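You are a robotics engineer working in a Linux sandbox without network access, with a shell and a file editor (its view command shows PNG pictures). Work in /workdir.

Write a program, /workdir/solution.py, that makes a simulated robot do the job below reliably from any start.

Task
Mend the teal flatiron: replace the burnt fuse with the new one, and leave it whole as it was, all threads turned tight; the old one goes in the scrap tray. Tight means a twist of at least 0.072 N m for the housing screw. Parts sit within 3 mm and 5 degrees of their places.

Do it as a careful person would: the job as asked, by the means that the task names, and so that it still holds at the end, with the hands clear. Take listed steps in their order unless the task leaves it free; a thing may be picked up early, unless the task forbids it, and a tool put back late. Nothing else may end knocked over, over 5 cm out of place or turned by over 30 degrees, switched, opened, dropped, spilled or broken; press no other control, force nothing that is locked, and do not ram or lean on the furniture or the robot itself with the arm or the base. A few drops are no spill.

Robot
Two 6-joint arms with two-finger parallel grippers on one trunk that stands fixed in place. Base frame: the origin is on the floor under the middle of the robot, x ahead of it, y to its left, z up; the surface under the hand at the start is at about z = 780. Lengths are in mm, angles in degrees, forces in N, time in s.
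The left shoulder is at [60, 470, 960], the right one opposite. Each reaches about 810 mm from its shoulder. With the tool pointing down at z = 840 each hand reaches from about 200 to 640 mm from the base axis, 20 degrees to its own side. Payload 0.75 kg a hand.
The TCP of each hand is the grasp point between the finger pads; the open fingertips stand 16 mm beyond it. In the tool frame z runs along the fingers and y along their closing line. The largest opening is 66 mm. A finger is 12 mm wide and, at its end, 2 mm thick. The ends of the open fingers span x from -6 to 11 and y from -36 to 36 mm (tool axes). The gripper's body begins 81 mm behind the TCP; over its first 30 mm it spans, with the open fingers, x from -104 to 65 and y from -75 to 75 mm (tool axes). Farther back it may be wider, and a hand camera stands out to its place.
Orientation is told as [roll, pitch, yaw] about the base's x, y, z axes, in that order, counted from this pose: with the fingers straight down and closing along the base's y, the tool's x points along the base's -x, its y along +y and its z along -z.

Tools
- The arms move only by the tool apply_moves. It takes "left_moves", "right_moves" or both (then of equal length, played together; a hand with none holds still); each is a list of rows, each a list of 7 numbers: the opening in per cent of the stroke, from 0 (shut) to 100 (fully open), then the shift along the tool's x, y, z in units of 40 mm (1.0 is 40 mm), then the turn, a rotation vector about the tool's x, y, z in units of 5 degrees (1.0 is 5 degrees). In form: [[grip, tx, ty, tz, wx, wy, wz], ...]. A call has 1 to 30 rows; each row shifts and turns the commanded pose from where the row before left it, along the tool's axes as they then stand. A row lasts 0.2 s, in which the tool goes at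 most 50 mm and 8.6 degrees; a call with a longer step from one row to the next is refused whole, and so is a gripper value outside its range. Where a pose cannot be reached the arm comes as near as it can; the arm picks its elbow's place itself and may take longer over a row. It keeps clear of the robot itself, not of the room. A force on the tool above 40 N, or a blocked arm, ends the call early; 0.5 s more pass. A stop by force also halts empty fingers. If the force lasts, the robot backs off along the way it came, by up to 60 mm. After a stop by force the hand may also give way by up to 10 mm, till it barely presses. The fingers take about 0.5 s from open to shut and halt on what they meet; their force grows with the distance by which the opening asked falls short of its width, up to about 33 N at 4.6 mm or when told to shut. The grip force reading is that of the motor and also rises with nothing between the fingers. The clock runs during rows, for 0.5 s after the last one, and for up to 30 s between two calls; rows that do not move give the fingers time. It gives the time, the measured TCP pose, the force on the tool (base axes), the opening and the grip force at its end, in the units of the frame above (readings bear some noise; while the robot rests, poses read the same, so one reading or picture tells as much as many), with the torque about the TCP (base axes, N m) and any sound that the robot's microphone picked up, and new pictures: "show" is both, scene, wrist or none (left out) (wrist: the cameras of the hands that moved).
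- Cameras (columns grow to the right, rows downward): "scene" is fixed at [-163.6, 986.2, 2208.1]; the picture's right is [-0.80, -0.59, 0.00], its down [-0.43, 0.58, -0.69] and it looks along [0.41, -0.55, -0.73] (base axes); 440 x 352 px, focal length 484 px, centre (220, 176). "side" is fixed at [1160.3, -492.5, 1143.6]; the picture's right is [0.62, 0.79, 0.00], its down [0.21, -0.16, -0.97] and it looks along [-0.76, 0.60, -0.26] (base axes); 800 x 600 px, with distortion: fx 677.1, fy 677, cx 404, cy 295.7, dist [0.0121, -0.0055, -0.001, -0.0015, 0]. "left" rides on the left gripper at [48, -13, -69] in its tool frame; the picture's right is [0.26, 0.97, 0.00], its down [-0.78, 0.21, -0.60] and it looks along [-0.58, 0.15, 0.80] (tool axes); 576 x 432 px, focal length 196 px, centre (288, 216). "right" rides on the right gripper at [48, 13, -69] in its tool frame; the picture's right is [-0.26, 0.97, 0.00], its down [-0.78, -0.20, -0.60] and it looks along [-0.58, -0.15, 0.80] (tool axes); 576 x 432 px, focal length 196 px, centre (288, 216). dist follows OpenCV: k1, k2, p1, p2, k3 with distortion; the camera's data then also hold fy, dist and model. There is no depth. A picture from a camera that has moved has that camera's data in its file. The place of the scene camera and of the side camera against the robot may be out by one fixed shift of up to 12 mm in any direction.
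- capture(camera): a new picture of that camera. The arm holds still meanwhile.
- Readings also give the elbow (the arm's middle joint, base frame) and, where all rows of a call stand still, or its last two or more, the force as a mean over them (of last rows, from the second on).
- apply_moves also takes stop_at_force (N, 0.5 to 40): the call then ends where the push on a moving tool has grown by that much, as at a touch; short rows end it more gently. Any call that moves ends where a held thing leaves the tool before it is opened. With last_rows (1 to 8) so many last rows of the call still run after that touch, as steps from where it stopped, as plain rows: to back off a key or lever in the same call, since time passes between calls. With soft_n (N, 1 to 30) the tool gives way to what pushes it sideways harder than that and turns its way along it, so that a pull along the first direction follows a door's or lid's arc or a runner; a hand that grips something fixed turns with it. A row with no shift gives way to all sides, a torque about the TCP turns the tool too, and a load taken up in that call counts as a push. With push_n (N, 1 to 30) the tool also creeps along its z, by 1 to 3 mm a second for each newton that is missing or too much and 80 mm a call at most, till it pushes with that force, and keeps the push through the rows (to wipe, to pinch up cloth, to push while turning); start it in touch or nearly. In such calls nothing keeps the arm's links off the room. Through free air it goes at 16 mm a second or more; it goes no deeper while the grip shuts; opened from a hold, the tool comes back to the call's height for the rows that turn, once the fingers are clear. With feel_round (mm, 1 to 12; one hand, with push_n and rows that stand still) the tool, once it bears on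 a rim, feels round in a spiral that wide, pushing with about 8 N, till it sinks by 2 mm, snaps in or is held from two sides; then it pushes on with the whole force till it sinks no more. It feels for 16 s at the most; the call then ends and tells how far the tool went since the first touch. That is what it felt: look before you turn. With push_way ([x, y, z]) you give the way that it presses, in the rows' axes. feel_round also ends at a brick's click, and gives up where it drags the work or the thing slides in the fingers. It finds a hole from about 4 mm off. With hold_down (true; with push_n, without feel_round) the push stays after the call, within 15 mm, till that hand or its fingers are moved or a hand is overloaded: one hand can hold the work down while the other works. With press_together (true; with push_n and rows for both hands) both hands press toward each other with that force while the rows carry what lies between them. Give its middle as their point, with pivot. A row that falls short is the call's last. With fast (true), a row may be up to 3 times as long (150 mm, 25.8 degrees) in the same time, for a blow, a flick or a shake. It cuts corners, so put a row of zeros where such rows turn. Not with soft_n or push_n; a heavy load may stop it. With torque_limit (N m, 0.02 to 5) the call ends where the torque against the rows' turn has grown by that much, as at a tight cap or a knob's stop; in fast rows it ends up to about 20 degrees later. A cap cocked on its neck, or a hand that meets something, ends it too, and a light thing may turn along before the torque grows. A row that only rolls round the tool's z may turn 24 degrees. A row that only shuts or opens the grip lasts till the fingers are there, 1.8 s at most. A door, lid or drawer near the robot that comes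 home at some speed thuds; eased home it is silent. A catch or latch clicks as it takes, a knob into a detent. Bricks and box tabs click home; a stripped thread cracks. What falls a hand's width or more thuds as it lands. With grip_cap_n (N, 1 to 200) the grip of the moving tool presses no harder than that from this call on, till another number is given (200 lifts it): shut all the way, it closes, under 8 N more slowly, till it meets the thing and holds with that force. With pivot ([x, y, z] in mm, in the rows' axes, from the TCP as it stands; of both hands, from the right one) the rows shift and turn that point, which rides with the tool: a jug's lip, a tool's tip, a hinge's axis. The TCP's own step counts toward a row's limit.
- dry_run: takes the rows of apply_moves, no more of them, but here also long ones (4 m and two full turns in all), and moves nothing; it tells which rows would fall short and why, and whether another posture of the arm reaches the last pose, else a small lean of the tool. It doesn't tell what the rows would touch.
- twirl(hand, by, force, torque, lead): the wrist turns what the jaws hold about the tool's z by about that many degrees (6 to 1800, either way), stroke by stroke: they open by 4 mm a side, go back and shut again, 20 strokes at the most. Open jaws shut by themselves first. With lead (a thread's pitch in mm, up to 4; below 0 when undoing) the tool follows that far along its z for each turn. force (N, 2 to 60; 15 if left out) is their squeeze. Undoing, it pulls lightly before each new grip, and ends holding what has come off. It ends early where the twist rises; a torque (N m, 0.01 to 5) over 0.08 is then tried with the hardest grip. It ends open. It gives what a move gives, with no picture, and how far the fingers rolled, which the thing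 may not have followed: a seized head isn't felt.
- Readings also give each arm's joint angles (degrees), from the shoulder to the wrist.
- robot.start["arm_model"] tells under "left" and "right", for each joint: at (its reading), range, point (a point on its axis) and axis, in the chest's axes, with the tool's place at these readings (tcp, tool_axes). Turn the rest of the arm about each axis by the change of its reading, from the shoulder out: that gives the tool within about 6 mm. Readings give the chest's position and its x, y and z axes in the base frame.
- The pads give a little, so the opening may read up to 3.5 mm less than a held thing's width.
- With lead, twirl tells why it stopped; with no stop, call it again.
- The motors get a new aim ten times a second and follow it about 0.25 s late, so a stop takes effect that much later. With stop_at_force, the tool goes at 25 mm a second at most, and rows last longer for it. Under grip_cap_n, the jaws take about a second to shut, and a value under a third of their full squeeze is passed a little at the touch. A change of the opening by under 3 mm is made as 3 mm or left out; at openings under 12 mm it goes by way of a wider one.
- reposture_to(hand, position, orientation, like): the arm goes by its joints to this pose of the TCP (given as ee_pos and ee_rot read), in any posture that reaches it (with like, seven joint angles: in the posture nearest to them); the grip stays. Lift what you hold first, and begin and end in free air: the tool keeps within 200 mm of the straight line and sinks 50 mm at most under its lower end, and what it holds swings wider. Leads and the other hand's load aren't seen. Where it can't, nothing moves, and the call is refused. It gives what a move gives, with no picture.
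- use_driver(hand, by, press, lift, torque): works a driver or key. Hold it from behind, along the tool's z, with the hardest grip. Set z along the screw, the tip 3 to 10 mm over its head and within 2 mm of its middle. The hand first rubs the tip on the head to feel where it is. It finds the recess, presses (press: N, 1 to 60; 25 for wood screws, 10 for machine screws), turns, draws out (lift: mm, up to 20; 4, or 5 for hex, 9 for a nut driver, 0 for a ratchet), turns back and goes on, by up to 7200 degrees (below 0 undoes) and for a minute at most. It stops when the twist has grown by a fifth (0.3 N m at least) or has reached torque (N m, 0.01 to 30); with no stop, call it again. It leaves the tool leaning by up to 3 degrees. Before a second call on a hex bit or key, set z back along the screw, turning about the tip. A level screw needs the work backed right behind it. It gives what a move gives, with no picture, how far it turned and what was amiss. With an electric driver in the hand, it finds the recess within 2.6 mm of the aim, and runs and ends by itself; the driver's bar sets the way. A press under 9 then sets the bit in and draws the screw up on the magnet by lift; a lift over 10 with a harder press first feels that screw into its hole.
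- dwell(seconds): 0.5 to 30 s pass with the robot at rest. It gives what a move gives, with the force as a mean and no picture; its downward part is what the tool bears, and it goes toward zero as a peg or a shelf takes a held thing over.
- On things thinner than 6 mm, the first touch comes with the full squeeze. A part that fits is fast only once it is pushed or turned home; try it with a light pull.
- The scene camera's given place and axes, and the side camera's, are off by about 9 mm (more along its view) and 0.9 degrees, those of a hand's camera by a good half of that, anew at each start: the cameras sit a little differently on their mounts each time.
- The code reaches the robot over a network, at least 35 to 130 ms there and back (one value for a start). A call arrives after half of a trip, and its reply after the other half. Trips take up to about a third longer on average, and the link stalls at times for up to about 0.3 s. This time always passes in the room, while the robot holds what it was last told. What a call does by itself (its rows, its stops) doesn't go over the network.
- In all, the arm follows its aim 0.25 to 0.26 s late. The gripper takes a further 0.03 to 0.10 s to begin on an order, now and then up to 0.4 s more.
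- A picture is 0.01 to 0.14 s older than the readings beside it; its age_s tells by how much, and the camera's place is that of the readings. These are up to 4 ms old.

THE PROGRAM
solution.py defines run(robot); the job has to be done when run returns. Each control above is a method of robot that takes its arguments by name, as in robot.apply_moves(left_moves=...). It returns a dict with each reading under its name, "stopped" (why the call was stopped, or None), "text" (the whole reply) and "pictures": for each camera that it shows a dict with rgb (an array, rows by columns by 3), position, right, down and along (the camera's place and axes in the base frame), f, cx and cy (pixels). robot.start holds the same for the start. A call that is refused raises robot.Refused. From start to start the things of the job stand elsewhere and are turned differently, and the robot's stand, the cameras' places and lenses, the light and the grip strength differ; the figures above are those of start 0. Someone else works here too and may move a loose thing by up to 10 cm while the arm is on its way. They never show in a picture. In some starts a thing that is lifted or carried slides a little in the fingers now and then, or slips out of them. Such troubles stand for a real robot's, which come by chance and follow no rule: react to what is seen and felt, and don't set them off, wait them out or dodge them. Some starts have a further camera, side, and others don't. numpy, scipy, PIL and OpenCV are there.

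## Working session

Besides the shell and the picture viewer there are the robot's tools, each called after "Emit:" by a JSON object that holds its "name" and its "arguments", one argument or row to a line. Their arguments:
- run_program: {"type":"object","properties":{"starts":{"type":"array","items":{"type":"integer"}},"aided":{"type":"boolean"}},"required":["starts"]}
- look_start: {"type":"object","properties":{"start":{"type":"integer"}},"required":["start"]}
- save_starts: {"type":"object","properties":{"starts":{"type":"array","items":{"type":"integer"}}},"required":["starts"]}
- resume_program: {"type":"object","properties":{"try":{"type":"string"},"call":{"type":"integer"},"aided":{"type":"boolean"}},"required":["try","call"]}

Start 0 reads:
time_s: 0.0
left_ee_pos: [277.6, 84.7, 1065.6]
left_ee_rot: [0.6, 0.3, -0.1]
left_force: [-0.7, -0.2, -0.4]
left_ft_torque: [-0.02, 0.04, 0.01]
left_finger_gap: 66.0
left_finger_force: 0.0
left_joint angles: [60.5, 17.5, 0.0, 65.3, 0.0, 97.8, 60.4]
left_elbow: [132.0, 342.0, 1228.0]
right_ee_pos: [323.5, -143.4, 1042.2]
right_ee_rot: [-0.5, 0.4, 0.0]
right_force: [1.3, 0.2, -0.2]
right_ft_torque: [-0.02, 0.03, 0.03]
right_finger_gap: 66.0
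right_finger_force: 0.0
right_joint angles: [51.1, 12.3, 0.0, 77.4, 0.0, 91.0, 51.0]
right_elbow: [137.0, -375.1, 1239.9]
chest position: [0.2, -0.0, 960.0]
chest axes: [[1.0, -0.0002, 0.0], [0.0002, 1.0, 0.0], [0.0, 0.0, 1.0]]
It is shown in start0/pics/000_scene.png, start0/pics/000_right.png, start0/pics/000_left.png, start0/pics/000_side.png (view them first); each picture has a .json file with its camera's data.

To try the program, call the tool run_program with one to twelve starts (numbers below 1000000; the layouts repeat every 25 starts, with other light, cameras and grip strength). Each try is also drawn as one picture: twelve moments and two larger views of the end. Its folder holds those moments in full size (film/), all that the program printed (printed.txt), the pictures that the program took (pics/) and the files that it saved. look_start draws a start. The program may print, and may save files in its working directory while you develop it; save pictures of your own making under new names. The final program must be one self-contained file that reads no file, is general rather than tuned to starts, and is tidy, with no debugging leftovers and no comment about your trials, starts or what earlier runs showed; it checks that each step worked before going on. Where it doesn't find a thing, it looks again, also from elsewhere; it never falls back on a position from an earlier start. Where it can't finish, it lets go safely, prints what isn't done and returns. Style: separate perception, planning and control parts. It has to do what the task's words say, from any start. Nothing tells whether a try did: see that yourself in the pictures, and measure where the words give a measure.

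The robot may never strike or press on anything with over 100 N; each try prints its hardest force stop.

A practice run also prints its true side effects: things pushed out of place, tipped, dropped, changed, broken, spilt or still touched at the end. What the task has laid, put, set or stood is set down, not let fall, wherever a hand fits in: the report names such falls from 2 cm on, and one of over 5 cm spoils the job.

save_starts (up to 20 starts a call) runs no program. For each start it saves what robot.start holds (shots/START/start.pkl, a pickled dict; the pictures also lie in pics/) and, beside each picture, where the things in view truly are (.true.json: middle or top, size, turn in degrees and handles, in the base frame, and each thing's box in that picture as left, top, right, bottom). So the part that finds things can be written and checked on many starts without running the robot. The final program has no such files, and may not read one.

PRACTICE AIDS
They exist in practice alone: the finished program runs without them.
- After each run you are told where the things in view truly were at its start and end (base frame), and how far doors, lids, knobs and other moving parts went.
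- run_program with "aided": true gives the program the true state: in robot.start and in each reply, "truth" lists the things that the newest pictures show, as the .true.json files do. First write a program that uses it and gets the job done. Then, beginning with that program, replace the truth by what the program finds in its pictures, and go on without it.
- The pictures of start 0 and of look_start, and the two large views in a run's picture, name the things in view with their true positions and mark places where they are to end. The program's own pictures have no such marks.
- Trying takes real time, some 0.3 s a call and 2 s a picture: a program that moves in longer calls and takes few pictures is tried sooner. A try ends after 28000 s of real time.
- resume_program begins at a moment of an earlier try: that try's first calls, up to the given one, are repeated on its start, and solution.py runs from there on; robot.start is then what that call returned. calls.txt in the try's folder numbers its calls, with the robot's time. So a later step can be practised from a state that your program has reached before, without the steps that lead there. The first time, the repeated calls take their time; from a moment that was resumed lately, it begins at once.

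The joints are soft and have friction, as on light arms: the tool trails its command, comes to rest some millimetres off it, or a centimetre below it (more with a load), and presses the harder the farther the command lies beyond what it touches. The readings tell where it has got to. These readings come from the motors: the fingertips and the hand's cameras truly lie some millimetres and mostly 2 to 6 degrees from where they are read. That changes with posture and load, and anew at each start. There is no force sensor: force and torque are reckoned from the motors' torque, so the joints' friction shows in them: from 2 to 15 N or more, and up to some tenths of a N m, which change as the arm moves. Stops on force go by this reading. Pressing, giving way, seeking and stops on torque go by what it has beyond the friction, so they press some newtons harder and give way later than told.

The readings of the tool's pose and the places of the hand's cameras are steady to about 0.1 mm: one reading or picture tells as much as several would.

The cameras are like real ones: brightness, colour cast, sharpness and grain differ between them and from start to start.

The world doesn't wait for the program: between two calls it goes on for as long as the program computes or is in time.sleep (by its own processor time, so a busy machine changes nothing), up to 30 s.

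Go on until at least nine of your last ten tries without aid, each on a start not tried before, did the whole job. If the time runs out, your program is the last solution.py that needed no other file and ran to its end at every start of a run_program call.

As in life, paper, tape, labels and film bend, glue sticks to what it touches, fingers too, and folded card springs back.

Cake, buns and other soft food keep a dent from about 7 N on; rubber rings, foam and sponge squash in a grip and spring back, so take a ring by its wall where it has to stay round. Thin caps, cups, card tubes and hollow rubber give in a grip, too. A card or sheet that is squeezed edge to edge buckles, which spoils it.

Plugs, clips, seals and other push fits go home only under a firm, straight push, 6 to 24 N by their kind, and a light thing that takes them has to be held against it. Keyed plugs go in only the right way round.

```bash
cd /workdir; ls -laR . | head -60; nproc; free -g; python3 -c "import numpy, scipy, cv2, PIL; print(numpy.__version__, scipy.__version__, cv2.__version__, PIL.__version__)"; python3 --version; for f in start0/pics/*.json; do echo $f; cat $f; echo; done
```

```text
.:
total 16
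drwxr-xr-x  4 agent agent 4096 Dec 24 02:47 .
drwxr-xr-x 22 root  root  4096 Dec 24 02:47 ..
drwxr-xr-x  2 agent agent 4096 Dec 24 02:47 pics
drwxr-xr-x  3 agent agent 4096 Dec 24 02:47 start0

./pics:
total 8
drwxr-xr-x 2 agent agent 4096 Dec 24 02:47 .
drwxr-xr-x 4 agent agent 4096 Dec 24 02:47 ..

./start0:
total 12
drwxr-xr-x 3 agent agent 4096 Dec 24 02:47 .
drwxr-xr-x 4 agent agent 4096 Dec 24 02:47 ..
drwxr-xr-x 2 agent agent 4096 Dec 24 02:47 pics

./start0/pics:
total 1620
drwxr-xr-x 2 agent agent   4096 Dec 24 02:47 .
drwxr-xr-x 3 agent agent   4096 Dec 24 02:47 ..
-rw-r--r-- 1 agent agent    194 Jan  1  1970 000_left.json
-rw-r--r-- 1 agent agent 295929 Jan  1  1970 000_left.png
-rw-r--r-- 1 agent agent    198 Jan  1  1970 000_right.json
-rw-r--r-- 1 agent agent 396216 Jan  1  1970 000_right.png
-rw-r--r-- 1 agent agent    198 Jan  1  1970 000_scene.json
-rw-r--r-- 1 agent agent 270345 Jan  1  1970 000_scene.png
-rw-r--r-- 1 agent agent    274 Jan  1  1970 000_side.json
-rw-r--r-- 1 agent agent 663528 Jan  1  1970 000_side.png
2
               total        used        free      shared  buff/cache   available
Mem:               3           0           3           0           0           3
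Swap:              0           0           0
2.3.5 1.16.1 4.12.0 12.3.0
Python 3.13.15
start0/pics/000_left.json
{"position": [230.0, 71.2, 1136.0], "right": [-0.2537, 0.9672, 0.0129], "down": [0.7788, 0.1962, 0.5958], "along": [0.5737, 0.1612, -0.803], "f": 196.0, "cx": 288.0, "cy": 216.0, "age_s": 0.022}
start0/pics/000_right.json
{"position": [276.3, -130.2, 1111.2], "right": [0.2563, 0.9666, -0.0092], "down": [0.7798, -0.2012, 0.593], "along": [0.5712, -0.1592, -0.8053], "f": 196.0, "cx": 288.0, "cy": 216.0, "age_s": 0.043}
start0/pics/000_scene.json
{"position": [-163.6, 986.2, 2208.1], "right": [-0.8039, -0.5947, 0.0], "down": [-0.4323, 0.5844, -0.6867], "along": [0.4084, -0.5521, -0.7269], "f": 483.6, "cx": 220.0, "cy": 176.0, "age_s": 0.045}
start0/pics/000_side.json
{"position": [1160.3, -492.5, 1143.6], "right": [0.617, 0.787, 0.0], "down": [0.2059, -0.1614, -0.9652], "along": [-0.7596, 0.5955, -0.2616], "f": 677.1, "cx": 404.0, "cy": 295.7, "fy": 677.0, "dist": [0.0121, -0.0055, -0.001, -0.0015, 0], "model": "radial", "age_s": 0.067}
```

View /workdir/start0/pics/000_scene.png

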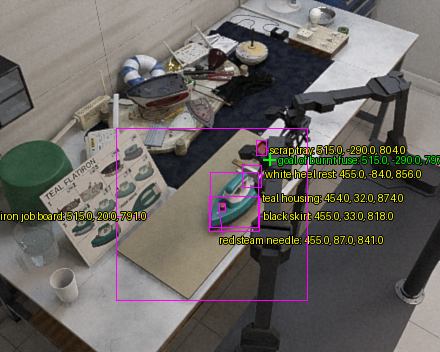

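View /workdir/start0/pics/000_right.png

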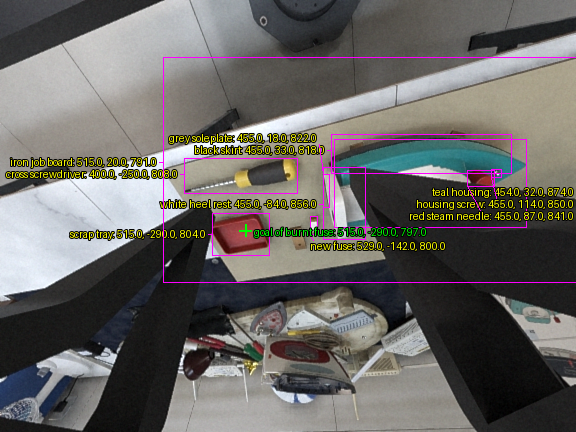

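View /workdir/start0/pics/000_left.png

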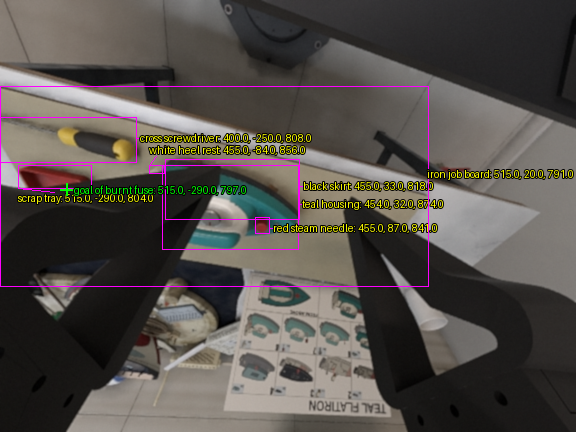

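View /workdir/start0/pics/000_side.png

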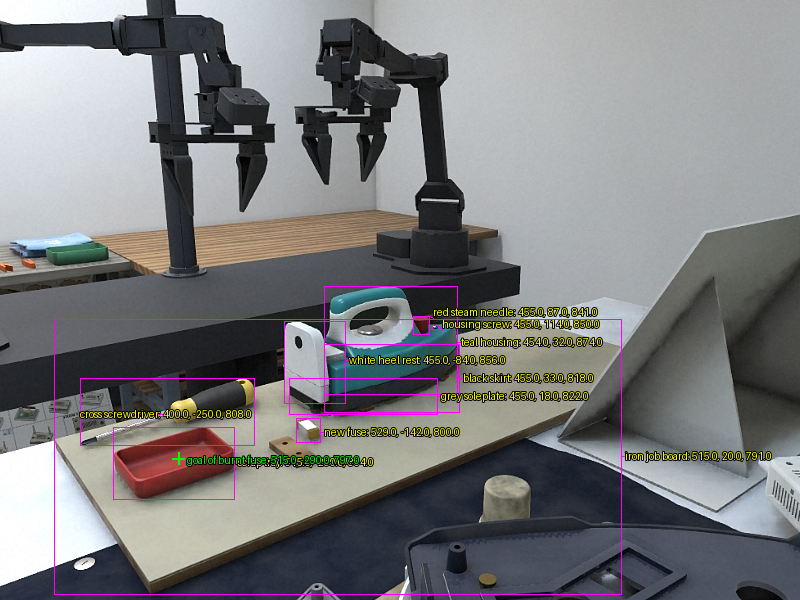

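Emit:
{"name": "save_starts", "arguments": {
  "starts": [0,1,2,3,4,5,6,7,8,9,10,11,12]
}}

```text
shots/0: start.pkl, pics/000_scene.true.json, pics/000_right.true.json, pics/000_left.true.json, pics/000_side.true.json
shots/1: start.pkl, pics/000_scene.true.json, pics/000_right.true.json, pics/000_left.true.json, pics/000_side.true.json
shots/2: start.pkl, pics/000_scene.true.json, pics/000_right.true.json, pics/000_left.true.json, pics/000_side.true.json
shots/3: start.pkl, pics/000_scene.true.json, pics/000_right.true.json, pics/000_left.true.json, pics/000_side.true.json
shots/4: start.pkl, pics/000_scene.true.json, pics/000_right.true.json, pics/000_left.true.json, pics/000_side.true.json
shots/5: start.pkl, pics/000_scene.true.json, pics/000_right.true.json, pics/000_left.true.json, pics/000_side.true.json
shots/6: start.pkl, pics/000_scene.true.json, pics/000_right.true.json, pics/000_left.true.json, pics/000_side.true.json
shots/7: start.pkl, pics/000_scene.true.json, pics/000_right.true.json, pics/000_left.true.json, pics/000_side.true.json
shots/8: start.pkl, pics/000_scene.true.json, pics/000_right.true.json, pics/000_left.true.json, pics/000_side.true.json
shots/9: start.pkl, pics/000_scene.true.json, pics/000_right.true.json, pics/000_left.true.json, pics/000_side.true.json
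shots/10: start.pkl, pics/000_scene.true.json, pics/000_right.true.json, pics/000_left.true.json, pics/000_side.true.json
shots/11: start.pkl, pics/000_scene.true.json, pics/000_right.true.json, pics/000_left.true.json, pics/000_side.true.json
shots/12: start.pkl, pics/000_scene.true.json, pics/000_right.true.json, pics/000_left.true.json, pics/000_side.true.json
```

Emit:
{"name": "save_starts", "arguments": {
  "starts": [13,14,15,16,17,18,19,20,21,22,23,24]
}}

```text
shots/13: start.pkl, pics/000_scene.true.json, pics/000_right.true.json, pics/000_left.true.json, pics/000_side.true.json
shots/14: start.pkl, pics/000_scene.true.json, pics/000_right.true.json, pics/000_left.true.json, pics/000_side.true.json
shots/15: start.pkl, pics/000_scene.true.json, pics/000_right.true.json, pics/000_left.true.json, pics/000_side.true.json
shots/16: start.pkl, pics/000_scene.true.json, pics/000_right.true.json, pics/000_left.true.json, pics/000_side.true.json
shots/17: start.pkl, pics/000_scene.true.json, pics/000_right.true.json, pics/000_left.true.json, pics/000_side.true.json
shots/18: start.pkl, pics/000_scene.true.json, pics/000_right.true.json, pics/000_left.true.json, pics/000_side.true.json
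shots/19: start.pkl, pics/000_scene.true.json, pics/000_right.true.json, pics/000_left.true.json, pics/000_side.true.json
shots/20: start.pkl, pics/000_scene.true.json, pics/000_right.true.json, pics/000_left.true.json, pics/000_side.true.json
shots/21: start.pkl, pics/000_scene.true.json, pics/000_right.true.json, pics/000_left.true.json, pics/000_side.true.json
shots/22: start.pkl, pics/000_scene.true.json, pics/000_right.true.json, pics/000_left.true.json, pics/000_side.true.json
shots/23: start.pkl, pics/000_scene.true.json, pics/000_right.true.json, pics/000_left.true.json, pics/000_side.true.json
shots/24: start.pkl, pics/000_scene.true.json, pics/000_right.true.json, pics/000_left.true.json, pics/000_side.true.json
```

```bash
cd /workdir; ls shots/0 shots/0/pics; for c in scene right left side; do echo $c; cat shots/0/pics/000_$c.true.json; echo; done; python3 -c "
import pickle,pprint
d=pickle.load(open('shots/0/start.pkl','rb'))
for k,v in d.items():
    if k=='pictures':
        for c,p in v.items(): print(c,{a:(b.shape if a=='rgb' else b) for a,b in p.items()})
    else: print(k, v)
"
```

```text
shots/0:
pics
start.pkl

shots/0/pics:
000_left.json
000_left.png
000_left.true.json
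000_right.json
000_right.png
000_right.true.json
000_scene.json
000_scene.png
000_scene.true.json
000_side.json
000_side.png
000_side.true.json
scene
{"time_s": 0.0, "things": [{"name": "black skirt", "centre": [455.0, 33.0, 818.0], "size": [249.0, 122.0, 35.0], "yaw": 90.0, "tilt": 0, "foot_top_z": [800.0, 836.0], "box": [209, 196, 259, 231]}, {"name": "teal housing", "centre": [454.0, 32.0, 874.0], "size": [247.0, 119.0, 105.0], "yaw": 90.0, "tilt": 0, "foot_top_z": [821.0, 927.0], "box": [210, 172, 258, 227]}, {"name": "new fuse", "centre": [529.0, -142.0, 800.0], "size": [12.0, 36.0, 13.0], "yaw": 84.0, "tilt": 0, "foot_top_z": [793.0, 807.0]}, {"name": "housing screw", "centre": [455.0, 114.0, 850.0], "size": [9.0, 9.0, 15.0], "yaw": 90.0, "tilt": 0, "foot_top_z": [843.0, 858.0]}, {"name": "red steam needle", "centre": [455.0, 87.0, 841.0], "size": [22.0, 22.0, 66.0], "yaw": 90.0, "tilt": 0, "foot_top_z": [808.0, 875.0], "box": [219, 203, 225, 211]}, {"name": "white heel rest", "centre": [455.0, -84.0, 856.0], "size": [47.0, 90.0, 85.0], "yaw": 90.0, "tilt": 0, "foot_top_z": [813.0, 898.0], "box": [242, 165, 261, 187]}, {"name": "scrap", "top": [515.0, -290.0, 797.0], "size": [94.0, 74.0], "yaw": -90.0}, {"name": "cross screwdriver", "centre": [400.0, -250.0, 808.0], "size": [204.0, 34.0, 31.0], "yaw": -90.0, "tilt": 1, "foot_top_z": [792.0, 823.0], "handles": [[400.0, -194.0, 807.0]]}, {"name": "grey soleplate", "centre": [455.0, 18.0, 822.0], "size": [253.0, 106.0, 58.0], "yaw": 90.0, "tilt": 0, "foot_top_z": [792.0, 851.0]}, {"name": "scrap tray", "centre": [515.0, -290.0, 804.0], "size": [100.0, 80.0, 22.0], "yaw": -90.0, "tilt": 0, "foot_top_z": [793.0, 816.0], "box": [256, 140, 266, 155]}, {"name": "iron job board", "centre": [515.0, 20.0, 791.0], "size": [780.0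, 320.0, 20.0], "yaw": -90.0, "tilt": 0, "foot_top_z": [780.0, 803.0], "box": [116, 128, 307, 300]}]}
right
{"time_s": 0.0, "things": [{"name": "black skirt", "centre": [455.0, 33.0, 818.0], "size": [249.0, 122.0, 35.0], "yaw": 90.0, "tilt": 0, "foot_top_z": [800.0, 836.0], "box": [331, 134, 511, 173]}, {"name": "teal housing", "centre": [454.0, 32.0, 874.0], "size": [247.0, 119.0, 105.0], "yaw": 90.0, "tilt": 0, "foot_top_z": [821.0, 927.0], "box": [334, 139, 526, 227]}, {"name": "new fuse", "centre": [529.0, -142.0, 800.0], "size": [12.0, 36.0, 13.0], "yaw": 84.0, "tilt": 0, "foot_top_z": [793.0, 807.0], "box": [310, 216, 317, 234]}, {"name": "housing screw", "centre": [455.0, 114.0, 850.0], "size": [9.0, 9.0, 15.0], "yaw": 90.0, "tilt": 0, "foot_top_z": [843.0, 858.0], "box": [491, 169, 501, 177]}, {"name": "red steam needle", "centre": [455.0, 87.0, 841.0], "size": [22.0, 22.0, 66.0], "yaw": 90.0, "tilt": 0, "foot_top_z": [808.0, 875.0], "box": [467, 170, 494, 186]}, {"name": "white heel rest", "centre": [455.0, -84.0, 856.0], "size": [47.0, 90.0, 85.0], "yaw": 90.0, "tilt": 0, "foot_top_z": [813.0, 898.0], "box": [323, 167, 365, 239]}, {"name": "scrap", "top": [515.0, -290.0, 797.0], "size": [94.0, 74.0], "yaw": -90.0}, {"name": "cross screwdriver", "centre": [400.0, -250.0, 808.0], "size": [204.0, 34.0, 31.0], "yaw": -90.0, "tilt": 1, "foot_top_z": [792.0, 823.0], "handles": [[400.0, -194.0, 807.0]], "box": [184, 158, 297, 193]}, {"name": "grey soleplate", "centre": [455.0, 18.0, 822.0], "size": [253.0, 106.0, 58.0], "yaw": 90.0, "tilt": 0, "foot_top_z": [792.0, 851.0], "box": [323, 174, 329, 207]}, {"name": "scrap tray", "centre": [515.0, -290.0, 804.0], "size": [100.0, 80.0, 22.0], "yaw": -90.0, "tilt": 0, "foot_top_z": [793.0, 816.0], "box": [212, 213, 269, 255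]}, {"name": "iron job board", "centre": [515.0, 20.0, 791.0], "size": [780.0, 320.0, 20.0], "yaw": -90.0, "tilt": 0, "foot_top_z": [780.0, 803.0], "box": [163, 57, 576, 282]}]}
left
{"time_s": 0.0, "things": [{"name": "black skirt", "centre": [455.0, 33.0, 818.0], "size": [249.0, 122.0, 35.0], "yaw": 90.0, "tilt": 0, "foot_top_z": [800.0, 836.0], "box": [165, 159, 299, 219]}, {"name": "teal housing", "centre": [454.0, 32.0, 874.0], "size": [247.0, 119.0, 105.0], "yaw": 90.0, "tilt": 0, "foot_top_z": [821.0, 927.0], "box": [162, 165, 298, 249]}, {"name": "new fuse", "centre": [529.0, -142.0, 800.0], "size": [12.0, 36.0, 13.0], "yaw": 84.0, "tilt": 0, "foot_top_z": [793.0, 807.0]}, {"name": "housing screw", "centre": [455.0, 114.0, 850.0], "size": [9.0, 9.0, 15.0], "yaw": 90.0, "tilt": 0, "foot_top_z": [843.0, 858.0]}, {"name": "red steam needle", "centre": [455.0, 87.0, 841.0], "size": [22.0, 22.0, 66.0], "yaw": 90.0, "tilt": 0, "foot_top_z": [808.0, 875.0], "box": [255, 217, 269, 233]}, {"name": "white heel rest", "centre": [455.0, -84.0, 856.0], "size": [47.0, 90.0, 85.0], "yaw": 90.0, "tilt": 0, "foot_top_z": [813.0, 898.0], "box": [149, 165, 164, 173]}, {"name": "scrap", "top": [515.0, -290.0, 797.0], "size": [94.0, 74.0], "yaw": -90.0}, {"name": "cross screwdriver", "centre": [400.0, -250.0, 808.0], "size": [204.0, 34.0, 31.0], "yaw": -90.0, "tilt": 1, "foot_top_z": [792.0, 823.0], "handles": [[400.0, -194.0, 807.0]], "box": [0, 117, 136, 162]}, {"name": "grey soleplate", "centre": [455.0, 18.0, 822.0], "size": [253.0, 106.0, 58.0], "yaw": 90.0, "tilt": 0, "foot_top_z": [792.0, 851.0]}, {"name": "scrap tray", "centre": [515.0, -290.0, 804.0], "size": [100.0, 80.0, 22.0], "yaw": -90.0, "tilt": 0, "foot_top_z": [793.0, 816.0], "box": [18, 165, 91, 188]}, {"name": "iron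 job board", "centre": [515.0, 20.0, 791.0], "size": [780.0, 320.0, 20.0], "yaw": -90.0, "tilt": 0, "foot_top_z": [780.0, 803.0], "box": [0, 86, 428, 286]}]}
side
{"time_s": 0.0, "things": [{"name": "black skirt", "centre": [455.0, 33.0, 818.0], "size": [249.0, 122.0, 35.0], "yaw": 90.0, "tilt": 0, "foot_top_z": [800.0, 836.0], "box": [324, 344, 459, 412]}, {"name": "teal housing", "centre": [454.0, 32.0, 874.0], "size": [247.0, 119.0, 105.0], "yaw": 90.0, "tilt": 0, "foot_top_z": [821.0, 927.0], "box": [324, 286, 457, 394]}, {"name": "new fuse", "centre": [529.0, -142.0, 800.0], "size": [12.0, 36.0, 13.0], "yaw": 84.0, "tilt": 0, "foot_top_z": [793.0, 807.0], "box": [296, 418, 320, 442]}, {"name": "housing screw", "centre": [455.0, 114.0, 850.0], "size": [9.0, 9.0, 15.0], "yaw": 90.0, "tilt": 0, "foot_top_z": [843.0, 858.0], "box": [432, 325, 438, 329]}, {"name": "red steam needle", "centre": [455.0, 87.0, 841.0], "size": [22.0, 22.0, 66.0], "yaw": 90.0, "tilt": 0, "foot_top_z": [808.0, 875.0], "box": [413, 316, 429, 334]}, {"name": "white heel rest", "centre": [455.0, -84.0, 856.0], "size": [47.0, 90.0, 85.0], "yaw": 90.0, "tilt": 0, "foot_top_z": [813.0, 898.0], "box": [284, 321, 345, 403]}, {"name": "scrap", "top": [515.0, -290.0, 797.0], "size": [94.0, 74.0], "yaw": -90.0}, {"name": "cross screwdriver", "centre": [400.0, -250.0, 808.0], "size": [204.0, 34.0, 31.0], "yaw": -90.0, "tilt": 1, "foot_top_z": [792.0, 823.0], "handles": [[400.0, -194.0, 807.0]], "box": [80, 378, 254, 445]}, {"name": "grey soleplate", "centre": [455.0, 18.0, 822.0], "size": [253.0, 106.0, 58.0], "yaw": 90.0, "tilt": 0, "foot_top_z": [792.0, 851.0], "box": [289, 378, 437, 414]}, {"name": "scrap tray", "centre": [515.0, -290.0, 804.0], "size": [100.0, 80.0, 22.0], "yaw": -90.0, "tilt": 0, "foot_top_z":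 [793.0, 816.0], "box": [113, 427, 234, 499]}, {"name": "iron job board", "centre": [515.0, 20.0, 791.0], "size": [780.0, 320.0, 20.0], "yaw": -90.0, "tilt": 0, "foot_top_z": [780.0, 803.0], "box": [54, 319, 621, 594]}]}
stopped None
text time_s: 0.0
left_ee_pos: [277.6, 84.7, 1065.6]
left_ee_rot: [0.6, 0.3, -0.1]
left_force: [-0.7, -0.2, -0.4]
left_ft_torque: [-0.02, 0.04, 0.01]
left_finger_gap: 66.0
left_finger_force: 0.0
left_joint angles: [60.5, 17.5, 0.0, 65.3, 0.0, 97.8, 60.4]
left_elbow: [132.0, 342.0, 1228.0]
right_ee_pos: [323.5, -143.4, 1042.2]
right_ee_rot: [-0.5, 0.4, 0.0]
right_force: [1.3, 0.2, -0.2]
right_ft_torque: [-0.02, 0.03, 0.03]
right_finger_gap: 66.0
right_finger_force: 0.0
right_joint angles: [51.1, 12.3, 0.0, 77.4, 0.0, 91.0, 51.0]
right_elbow: [137.0, -375.1, 1239.9]
chest position: [0.2, -0.0, 960.0]
chest axes: [[1.0, -0.0002, 0.0], [0.0002, 1.0, 0.0], [0.0, 0.0, 1.0]]
time_s 0.0
left_ee_pos [277.6, 84.7, 1065.6]
left_ee_rot [0.6, 0.3, -0.1]
left_force [-0.7, -0.2, -0.4]
left_ft_torque [-0.02, 0.04, 0.01]
left_finger_gap 66.0
left_finger_force 0.0
left_joint angles [60.5, 17.5, 0.0, 65.3, 0.0, 97.8, 60.4]
left_elbow [132.0, 342.0, 1228.0]
right_ee_pos [323.5, -143.4, 1042.2]
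right_ee_rot [-0.5, 0.4, 0.0]
right_force [1.3, 0.2, -0.2]
right_ft_torque [-0.02, 0.03, 0.03]
right_finger_gap 66.0
right_finger_force 0.0
right_joint angles [51.1, 12.3, 0.0, 77.4, 0.0, 91.0, 51.0]
right_elbow [137.0, -375.1, 1239.9]
chest position [0.2, -0.0, 960.0]
chest axes [[1.0, -0.0002, 0.0], [0.0002, 1.0, 0.0], [0.0, 0.0, 1.0]]
scene {'position': array([-163.6,  986.2, 2208.1]), 'right': array([-0.8039, -0.5947,  0.    ]), 'down': array([-0.4323,  0.5844, -0.6867]), 'along': array([ 0.4084, -0.5521, -0.7269]), 'f': 483.6, 'cx': 220.0, 'cy': 176.0, 'age_s': 0.045, 'rgb': (352, 440, 3)}
right {'position': array([ 276.3, -130.2, 1111.2]), 'right': array([ 0.2563,  0.9666, -0.0092]), 'down': array([ 0.7798, -0.2012,  0.593 ]), 'along': array([ 0.5712, -0.1592, -0.8053]), 'f': 196.0, 'cx': 288.0, 'cy': 216.0, 'age_s': 0.043, 'rgb': (432, 576, 3)}
left {'position': array([ 230. ,   71.2, 1136. ]), 'right': array([-0.2537,  0.9672,  0.0129]), 'down': array([0.7788, 0.1962, 0.5958]), 'along': array([ 0.5737,  0.1612, -0.803 ]), 'f': 196.0, 'cx': 288.0, 'cy': 216.0, 'age_s': 0.022, 'rgb': (432, 576, 3)}
side {'position': array([1160.3, -492.5, 1143.6]), 'right': array([0.617, 0.787, 0.   ]), 'down': array([ 0.2059, -0.1614, -0.9652]), 'along': array([-0.7596,  0.5955, -0.2616]), 'f': 677.1, 'cx': 404.0, 'cy': 295.7, 'fy': 677.0, 'dist': array([ 0.0121, -0.0055, -0.001 , -0.0015,  0.    ]), 'model': 'radial', 'age_s': 0.067, 'rgb': (600, 800, 3)}
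arm_model {'left': {'at': [60.54, 17.53, 0.0, 65.34, -0.01, 97.83, 60.43], 'range': [[-175.0, 175.0], [-104.0, 70.0], [0.0, 0.0], [2.0, 178.0], [-175.0, 175.0], [-105.0, 126.0], [-175.0, 175.0]], 'point': [[60.0, 470.0, -48.0], [60.0, 470.0, 0.0], [60.0, 470.0, 0.0], [132.4, 341.9, 268.1], [230.0, 169.1, 293.0], [278.8, 82.7, 305.4], [278.2, 83.8, 200.7]], 'axis': [[0.0, 0.0, -1.0], [0.8707, 0.4919, 0.0], [0.0, 0.0, 0.0], [0.8707, 0.4919, 0.0], [-0.4881, 0.8639, -0.1242], [0.8707, 0.4919, 0.0001], [0.0059, -0.0107, 0.9999]], 'slides': [False, False, False, False, False, False, False], 'tcp': [277.7, 84.8, 105.7], 'tool_axes': [[-1.0, 0.001, 0.0051], [0.0011, 0.9999, 0.0107], [-0.0051, 0.0107, -0.9999]]}, 'right': {'at': [51.07, 12.33, 0.0, 77.37, 0.04, 91.04, 50.98], 'range': [[-175.0, 175.0], [-104.0, 70.0], [0.0, 0.0], [2.0, 178.0], [-175.0, 175.0], [-105.0, 126.0], [-175.0, 175.0]], 'point': [[60.0, -470.0, -48.1], [60.0, -470.0, 0.0], [60.0, -470.0, 0.0], [136.8, -374.9, 280.4], [262.5, -219.3, 281.4], [325.3, -141.6, 282.0], [324.4, -142.6, 177.2]], 'axis': [[0.0, 0.0, 1.0], [-0.7779, 0.6284, 0.0], [0.0, 0.0, 0.0], [-0.7779, 0.6284, 0.0], [0.6284, 0.7779, 0.0053], [-0.7779, 0.6284, 0.0007], [-0.0086, -0.0095, -0.9999]], 'slides': [False, False, False, False, False, False, False], 'tcp': [323.7, -143.5, 82.2], 'tool_axes': [[-1.0, -0.0007, 0.0078], [-0.0008, 1.0, -0.0095], [-0.0078, -0.0095, -0.9999]]}}
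```

```bash
cd /workdir; python3 -c "
import json,pickle
for s in range(25):
    d=pickle.load(open(f'shots/{s}/start.pkl','rb'))
    print('== start',s, list(d['pictures']), d['left_ee_pos'], d['right_ee_pos'], d['chest position'], d['chest axes'][0], [round(p['f']) for p in d['pictures'].values()])
    t=json.load(open(f'shots/{s}/pics/000_scene.true.json'))['things']
    names={}
    for c in d['pictures']:
        for x in json.load(open(f'shots/{s}/pics/000_{c}.true.json'))['things']: names[x['name']]=x
    for n in sorted(names):
        x=names[n]
        if s<3 or n in ('teal housing','new fuse','cross screwdriver','scrap tray','iron job board') or n not in ('black skirt','housing screw','red steam needle','white heel rest','scrap','grey soleplate'):
            print('   ',n,x.get('centre',x.get('top')),x['size'],x['yaw'],x.get('tilt'))
"
```

```text
== start 0 ['scene', 'right', 'left', 'side'] [277.6, 84.7, 1065.6] [323.5, -143.4, 1042.2] [0.2, -0.0, 960.0] [1.0, -0.0002, 0.0] [484, 196, 196, 677]
    black skirt [455.0, 33.0, 818.0] [249.0, 122.0, 35.0] 90.0 0
    cross screwdriver [400.0, -250.0, 808.0] [204.0, 34.0, 31.0] -90.0 1
    grey soleplate [455.0, 18.0, 822.0] [253.0, 106.0, 58.0] 90.0 0
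    housing screw [455.0, 114.0, 850.0] [9.0, 9.0, 15.0] 90.0 0
    iron job board [515.0, 20.0, 791.0] [780.0, 320.0, 20.0] -90.0 0
    new fuse [529.0, -142.0, 800.0] [12.0, 36.0, 13.0] 84.0 0
    red steam needle [455.0, 87.0, 841.0] [22.0, 22.0, 66.0] 90.0 0
    scrap [515.0, -290.0, 797.0] [94.0, 74.0] -90.0 None
    scrap tray [515.0, -290.0, 804.0] [100.0, 80.0, 22.0] -90.0 0
    teal housing [454.0, 32.0, 874.0] [247.0, 119.0, 105.0] 90.0 0
    white heel rest [455.0, -84.0, 856.0] [47.0, 90.0, 85.0] 90.0 0
== start 1 ['scene', 'right', 'left', 'side'] [340.9, 94.5, 1006.1] [448.6, -365.4, 1034.5] [-0.1, -0.1, 959.8] [1.0, -0.0002, 0.0] [361, 196, 196, 812]
    black skirt [405.0, -17.0, 818.0] [249.0, 122.0, 35.0] 90.0 0
    cross screwdriver [350.0, -300.0, 808.0] [204.0, 34.0, 31.0] -90.0 1
    grey soleplate [405.0, -32.0, 822.0] [253.0, 106.0, 58.0] 90.0 0
    housing screw [405.0, 64.0, 850.0] [9.0, 9.0, 15.0] 90.0 0
    iron job board [465.0, -30.0, 791.0] [780.0, 320.0, 20.0] -90.0 0
    iron soleplate [813.0, -385.0, 815.0] [207.0, 106.0, 18.0] 147.0 180
    new fuse [512.0, -81.0, 800.0] [12.0, 36.0, 13.0] 144.0 0
    red steam needle [405.0, 37.0, 841.0] [22.0, 22.0, 66.0] 90.0 0
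    scrap [465.0, -340.0, 797.0] [94.0, 74.0] -90.0 None
    scrap tray [465.0, -340.0, 804.0] [100.0, 80.0, 22.0] -90.0 0
    teal housing [404.0, -18.0, 874.0] [247.0, 119.0, 105.0] 90.0 0
    white heel rest [404.0, -134.0, 856.0] [47.0, 90.0, 85.0] 90.0 0
== start 2 ['scene', 'right', 'left', 'side'] [349.9, 55.2, 1006.0] [316.5, -273.5, 1087.4] [0.1, -0.1, 960.0] [1.0, -0.0002, 0.0] [380, 196, 196, 728]
    black skirt [355.0, -17.0, 818.0] [249.0, 122.0, 35.0] 90.0 0
    cross screwdriver [300.0, -300.0, 808.0] [204.0, 34.0, 31.0] -90.0 1
    grey soleplate [355.0, -32.0, 822.0] [253.0, 106.0, 58.0] 90.0 0
    housing screw [355.0, 64.0, 850.0] [9.0, 9.0, 15.0] 90.0 0
    iron job board [415.0, -30.0, 791.0] [780.0, 320.0, 20.0] -90.0 0
    iron leaflet [695.0, 250.0, 913.0] [420.0, 193.0, 265.0] -90.0 0
    new fuse [453.0, -34.0, 800.0] [12.0, 36.0, 13.0] 80.0 0
    red steam needle [355.0, 37.0, 841.0] [22.0, 22.0, 66.0] 90.0 0
    scrap [379.0, -319.0, 797.0] [94.0, 74.0] 92.0 None
    scrap tray [379.0, -319.0, 804.0] [100.0, 80.0, 22.0] 92.0 0
    teal housing [354.0, -18.0, 874.0] [247.0, 119.0, 105.0] 90.0 0
    white heel rest [354.0, -134.0, 856.0] [47.0, 90.0, 85.0] 90.0 0
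== start 3 ['scene', 'right', 'left', 'side'] [308.5, 174.8, 1072.8] [323.4, -143.3, 1007.2] [-0.1, 0.1, 959.8] [1.0, 0.0, 0.0] [388, 196, 196, 812]
    cross screwdriver [400.0, -200.0, 808.0] [204.0, 34.0, 31.0] -90.0 1
    iron job board [515.0, 70.0, 791.0] [780.0, 320.0, 20.0] -90.0 0
    new fuse [551.0, 77.0, 800.0] [12.0, 36.0, 13.0] 99.0 0
    scrap tray [499.0, -190.0, 804.0] [100.0, 80.0, 22.0] 82.0 0
    teal housing [454.0, 83.0, 874.0] [247.0, 119.0, 105.0] 90.0 0
== start 4 ['scene', 'right', 'left', 'side'] [328.1, 132.9, 1006.8] [309.5, -172.7, 1088.2] [-0.1, 0.1, 960.0] [1.0, -0.0002, 0.0] [392, 196, 196, 812]
    cross screwdriver [350.0, -250.0, 808.0] [204.0, 34.0, 31.0] -90.0 1
    iron job board [465.0, 20.0, 791.0] [780.0, 320.0, 20.0] -90.0 0
    new fuse [516.0, -17.0, 800.0] [12.0, 36.0, 13.0] -167.0 0
    scrap tray [460.0, -260.0, 804.0] [100.0, 80.0, 22.0] 165.0 0
    teal housing [404.0, 32.0, 874.0] [247.0, 119.0, 105.0] 90.0 0
== start 5 ['scene', 'right', 'left', 'side'] [296.4, 193.9, 1089.6] [336.0, -111.2, 1048.7] [0.2, 0.0, 960.0] [1.0, 0.0, 0.0] [484, 196, 196, 668]
    cross screwdriver [300.0, -150.0, 808.0] [204.0, 34.0, 31.0] -90.0 1
    iron job board [415.0, 120.0, 791.0] [780.0, 320.0, 20.0] -90.0 0
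    new fuse [461.0, -13.0, 800.0] [12.0, 36.0, 13.0] -53.0 0
    scrap tray [415.0, -190.0, 804.0] [100.0, 80.0, 22.0] -90.0 0
    teal housing [354.0, 132.0, 874.0] [247.0, 119.0, 105.0] 90.0 0
== start 6 ['scene', 'right', 'left', 'side'] [344.4, 82.9, 1034.0] [294.3, -197.0, 1108.2] [-0.1, -0.1, 959.8] [1.0, -0.0002, 0.0] [357, 196, 196, 812]
    cross screwdriver [400.0, -250.0, 808.0] [204.0, 34.0, 31.0] -90.0 1
    iron job board [515.0, 20.0, 791.0] [780.0, 320.0, 20.0] -90.0 0
    new fuse [457.0, -141.0, 799.0] [12.0, 36.0, 13.0] 125.0 0
    scrap tray [515.0, -290.0, 804.0] [100.0, 80.0, 22.0] -90.0 0
    teal housing [454.0, 32.0, 874.0] [247.0, 119.0, 105.0] 90.0 0
== start 7 ['scene', 'right', 'left', 'side'] [277.1, 86.6, 1054.0] [313.3, -165.7, 1060.5] [0.1, 0.1, 960.0] [1.0, 0.0, 0.0] [372, 196, 196, 774]
    cross screwdriver [400.0, -250.0, 808.0] [204.0, 34.0, 31.0] -90.0 1
    iron job board [515.0, 20.0, 791.0] [780.0, 320.0, 20.0] -90.0 0
    new fuse [488.0, -159.0, 800.0] [12.0, 36.0, 13.0] 14.0 0
    scrap tray [493.0, -274.0, 804.0] [100.0, 80.0, 22.0] -108.0 0
    teal housing [454.0, 32.0, 874.0] [247.0, 119.0, 105.0] 90.0 0
== start 8 ['scene', 'right', 'left', 'side'] [361.2, 212.4, 1061.2] [339.2, -101.1, 1005.9] [0.1, -0.1, 959.9] [1.0, 0.0, 0.0] [391, 196, 196, 812]
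    cross screwdriver [450.0, -150.0, 808.0] [204.0, 34.0, 31.0] -90.0 1
    iron job board [565.0, 120.0, 791.0] [780.0, 320.0, 20.0] -90.0 0
    new fuse [417.0, 10.0, 799.0] [12.0, 36.0, 13.0] -168.0 0
    scrap tray [553.0, -156.0, 804.0] [100.0, 80.0, 22.0] -23.0 0
    teal housing [504.0, 132.0, 874.0] [247.0, 119.0, 105.0] 90.0 0
== start 9 ['scene', 'right', 'left', 'side'] [329.2, 130.8, 1007.5] [333.8, -117.9, 1006.8] [-0.1, -0.2, 959.9] [1.0, 0.0, 0.0] [383, 196, 196, 674]
    cross screwdriver [400.0, -200.0, 808.0] [204.0, 34.0, 31.0] -90.0 1
    iron job board [515.0, 70.0, 791.0] [780.0, 320.0, 20.0] -90.0 0
    new fuse [574.0, -68.0, 800.0] [12.0, 36.0, 13.0] 128.0 0
    scrap tray [512.0, -207.0, 804.0] [100.0, 80.0, 22.0] 60.0 0
    teal housing [454.0, 82.0, 874.0] [247.0, 119.0, 105.0] 90.0 0
== start 10 ['scene', 'right', 'left', 'side'] [330.5, 127.7, 1028.8] [310.5, -170.6, 1101.1] [0.0, -0.0, 959.9] [1.0, -0.0002, 0.0] [382, 196, 196, 726]
    cross screwdriver [300.0, -250.0, 808.0] [204.0, 34.0, 31.0] -90.0 1
    iron job board [415.0, 20.0, 791.0] [780.0, 320.0, 20.0] -90.0 0
    iron leaflet [695.0, 300.0, 913.0] [420.0, 193.0, 265.0] -90.0 0
    new fuse [460.0, -78.0, 800.0] [12.0, 36.0, 13.0] 127.0 0
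    scrap tray [425.0, -255.0, 804.0] [100.0, 80.0, 22.0] -158.0 0
    teal housing [354.0, 32.0, 874.0] [247.0, 119.0, 105.0] 90.0 0
== start 11 ['scene', 'right', 'left', 'side'] [314.0, 163.5, 1091.0] [286.2, -44.5, 1068.5] [-0.1, 0.0, 960.2] [1.0, 0.0, 0.0] [364, 196, 196, 812]
    cross screwdriver [300.0, -150.0, 808.0] [204.0, 34.0, 31.0] -90.0 1
    iron job board [415.0, 120.0, 791.0] [780.0, 320.0, 20.0] -90.0 0
    new fuse [461.0, 88.0, 800.0] [12.0, 36.0, 13.0] 21.0 0
    scrap tray [415.0, -190.0, 804.0] [100.0, 80.0, 22.0] -90.0 0
    teal housing [354.0, 132.0, 874.0] [247.0, 119.0, 105.0] 90.0 0
== start 12 ['scene', 'right', 'left', 'side'] [345.4, 236.3, 1094.8] [280.8, -72.3, 1046.3] [-0.1, 0.2, 960.1] [1.0, 0.0, 0.0] [484, 196, 196, 812]
    cross screwdriver [350.0, -150.0, 808.0] [204.0, 34.0, 31.0] -90.0 1
    iron job board [465.0, 120.0, 791.0] [780.0, 320.0, 20.0] -90.0 0
    new fuse [311.0, 73.0, 799.0] [12.0, 36.0, 13.0] 140.0 0
    scrap tray [465.0, -190.0, 804.0] [100.0, 80.0, 22.0] -90.0 0
    teal housing [404.0, 132.0, 874.0] [247.0, 119.0, 105.0] 90.0 0
== start 13 ['scene', 'right', 'left', 'side'] [340.3, 97.5, 1046.0] [304.6, -180.4, 1073.9] [0.1, 0.0, 960.0] [1.0, -0.0002, 0.0] [371, 196, 196, 812]
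    cross screwdriver [350.0, -300.0, 808.0] [204.0, 34.0, 31.0] -90.0 1
    iron job board [465.0, -30.0, 791.0] [780.0, 320.0, 20.0] -90.0 0
    new fuse [519.0, -133.0, 800.0] [12.0, 36.0, 13.0] 48.0 0
    scrap tray [468.0, -300.0, 804.0] [100.0, 80.0, 22.0] 97.0 0
    teal housing [404.0, -18.0, 874.0] [247.0, 119.0, 105.0] 90.0 0
== start 14 ['scene', 'right', 'left', 'side'] [343.8, 85.1, 1006.6] [347.2, -232.9, 1041.2] [-0.0, 0.2, 960.0] [1.0, -0.0002, 0.0] [393, 196, 196, 812]
    cross screwdriver [350.0, -250.0, 808.0] [204.0, 34.0, 31.0] -90.0 1
    iron job board [465.0, 20.0, 791.0] [780.0, 320.0, 20.0] -90.0 0
    new fuse [535.0, -111.0, 800.0] [12.0, 36.0, 13.0] -30.0 0
    scrap tray [480.0, -255.0, 804.0] [100.0, 80.0, 22.0] 90.0 0
    teal housing [404.0, 32.0, 874.0] [247.0, 119.0, 105.0] 90.0 0
== start 15 ['scene', 'right', 'left', 'side'] [333.3, 119.1, 1027.7] [306.4, -178.8, 1124.1] [-0.0, 0.1, 959.8] [1.0, -0.0002, 0.0] [412, 196, 196, 812]
    cross screwdriver [400.0, -250.0, 808.0] [204.0, 34.0, 31.0] -90.0 1
    iron job board [515.0, 20.0, 791.0] [780.0, 320.0, 20.0] -90.0 0
    new fuse [514.0, -168.0, 800.0] [12.0, 36.0, 13.0] 178.0 0
    scrap tray [495.0, -269.0, 804.0] [100.0, 80.0, 22.0] 76.0 0
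    teal housing [454.0, 32.0, 874.0] [247.0, 119.0, 105.0] 90.0 0
== start 16 ['scene', 'right', 'left', 'side'] [273.4, 97.0, 1082.0] [271.3, -101.7, 1067.2] [-0.1, 0.0, 960.1] [1.0, 0.0, 0.0] [362, 196, 196, 679]
    cross screwdriver [350.0, -200.0, 808.0] [204.0, 34.0, 31.0] -90.0 1
    iron job board [465.0, 70.0, 791.0] [780.0, 320.0, 20.0] -90.0 0
    new fuse [455.0, -139.0, 800.0] [12.0, 36.0, 13.0] 103.0 0
    scrap tray [465.0, -240.0, 804.0] [100.0, 80.0, 22.0] -90.0 0
    teal housing [404.0, 82.0, 874.0] [247.0, 119.0, 105.0] 90.0 0
== start 17 ['scene', 'right', 'left', 'side'] [371.7, 191.7, 1008.1] [281.3, -70.2, 1063.8] [0.0, 0.1, 960.1] [1.0, -0.0002, 0.0] [365, 196, 196, 751]
    cross screwdriver [400.0, -150.0, 808.0] [204.0, 34.0, 31.0] -90.0 1
    iron job board [515.0, 120.0, 791.0] [780.0, 320.0, 20.0] -90.0 0
    new fuse [441.0, -44.0, 799.0] [12.0, 36.0, 13.0] -170.0 0
    scrap tray [538.0, -161.0, 805.0] [100.0, 80.0, 22.0] -31.0 0
    teal housing [454.0, 132.0, 874.0] [247.0, 119.0, 105.0] 90.0 0
== start 18 ['scene', 'right', 'left', 'side'] [315.0, 162.6, 1076.2] [340.5, -97.0, 1047.3] [-0.2, 0.1, 959.9] [1.0, 0.0, 0.0] [484, 196, 196, 812]
    cross screwdriver [350.0, -150.0, 808.0] [204.0, 34.0, 31.0] -90.0 1
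    iron job board [465.0, 120.0, 791.0] [780.0, 320.0, 20.0] -90.0 0
    new fuse [314.0, 85.0, 799.0] [12.0, 36.0, 13.0] -45.0 0
    scrap tray [465.0, -157.0, 804.0] [100.0, 80.0, 22.0] 139.0 0
    teal housing [404.0, 132.0, 874.0] [247.0, 119.0, 105.0] 90.0 0
== start 19 ['scene', 'right', 'left', 'side'] [370.3, 195.9, 1008.4] [334.6, -115.4, 1007.1] [-0.1, -0.1, 959.9] [1.0, 0.0, 0.0] [384, 196, 196, 812]
    cross screwdriver [450.0, -150.0, 808.0] [204.0, 34.0, 31.0] -90.0 1
    iron job board [565.0, 120.0, 791.0] [780.0, 320.0, 20.0] -90.0 0
    new fuse [534.0, -113.0, 800.0] [12.0, 36.0, 13.0] 113.0 0
    scrap tray [565.0, -190.0, 804.0] [100.0, 80.0, 22.0] -90.0 0
    teal housing [504.0, 132.0, 874.0] [247.0, 119.0, 105.0] 90.0 0
== start 20 ['scene', 'right', 'left', 'side'] [337.8, 246.7, 1090.1] [285.4, -52.0, 1054.5] [0.1, -0.2, 960.1] [1.0, 0.0, 0.0] [372, 196, 196, 762]
    cross screwdriver [350.0, -150.0, 808.0] [204.0, 34.0, 31.0] -90.0 1
    iron job board [465.0, 120.0, 791.0] [780.0, 320.0, 20.0] -90.0 0
    new fuse [457.0, -99.0, 800.0] [12.0, 36.0, 13.0] 89.0 0
    scrap tray [465.0, -190.0, 804.0] [100.0, 80.0, 22.0] -90.0 0
    teal housing [404.0, 132.0, 874.0] [247.0, 119.0, 105.0] 90.0 0
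== start 21 ['scene', 'right', 'left', 'side'] [344.8, 81.6, 1006.4] [262.4, -123.8, 1097.9] [0.0, -0.1, 960.0] [1.0, -0.0002, 0.0] [374, 196, 196, 812]
    cross screwdriver [350.0, -250.0, 808.0] [204.0, 34.0, 31.0] -90.0 1
    iron job board [465.0, 20.0, 791.0] [780.0, 320.0, 20.0] -90.0 0
    new fuse [500.0, -98.0, 800.0] [12.0, 36.0, 13.0] -29.0 0
    scrap tray [494.0, -245.0, 805.0] [100.0, 80.0, 22.0] -167.0 0
    teal housing [404.0, 32.0, 874.0] [247.0, 119.0, 105.0] 90.0 0
== start 22 ['scene', 'right', 'left', 'side'] [319.3, 270.8, 1113.4] [347.1, -68.7, 1006.3] [-0.2, 0.1, 960.0] [1.0, 0.0, 0.0] [423, 196, 196, 663]
    cross screwdriver [450.0, -100.0, 808.0] [204.0, 34.0, 31.0] -90.0 1
    iron job board [565.0, 170.0, 791.0] [780.0, 320.0, 20.0] -90.0 0
    new fuse [413.0, 108.0, 799.0] [12.0, 36.0, 13.0] -14.0 0
    scrap tray [565.0, -140.0, 804.0] [100.0, 80.0, 22.0] -90.0 0
    teal housing [504.0, 182.0, 874.0] [247.0, 119.0, 105.0] 90.0 0
== start 23 ['scene', 'right', 'left', 'side'] [328.3, 131.6, 1007.0] [334.9, -114.7, 1006.5] [0.1, 0.0, 960.2] [1.0, 0.0, 0.0] [200, 196, 196, 721]
    cross screwdriver [300.0, -200.0, 808.0] [204.0, 34.0, 31.0] -90.0 1
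    iron job board [415.0, 70.0, 791.0] [780.0, 320.0, 20.0] -90.0 0
    iron leaflet [695.0, 350.0, 913.0] [420.0, 193.0, 265.0] -90.0 0
    new fuse [455.0, -14.0, 800.0] [12.0, 36.0, 13.0] 147.0 0
    scrap tray [431.0, -204.0, 805.0] [100.0, 80.0, 22.0] 31.0 0
    teal housing [354.0, 83.0, 874.0] [247.0, 119.0, 105.0] 90.0 0
== start 24 ['scene', 'right', 'left', 'side'] [318.9, 154.9, 1060.1] [270.8, -103.0, 1074.8] [0.1, 0.1, 960.1] [1.0, -0.0002, 0.0] [382, 196, 196, 756]
    cross screwdriver [400.0, -200.0, 808.0] [204.0, 34.0, 31.0] -90.0 1
    iron job board [515.0, 70.0, 791.0] [780.0, 320.0, 20.0] -90.0 0
    new fuse [484.0, -97.0, 800.0] [12.0, 36.0, 13.0] 165.0 0
    scrap tray [495.0, -225.0, 804.0] [100.0, 80.0, 22.0] 149.0 0
    teal housing [454.0, 82.0, 874.0] [247.0, 119.0, 105.0] 90.0 0
```

```bash
cd /workdir; mkdir -p v; python3 -c "
from PIL import Image
im=Image.open('shots/0/pics/000_side.png').crop((50,260,500,520)).resize((1800,1040),Image.LANCZOS); im.save('v/a.png')
im=Image.open('shots/0/pics/000_left.png').crop((210,260,400,420)).rotate(180).resize((1330,1120),Image.LANCZOS); im.save('v/b.png')
"
```

```text
(no output)
```

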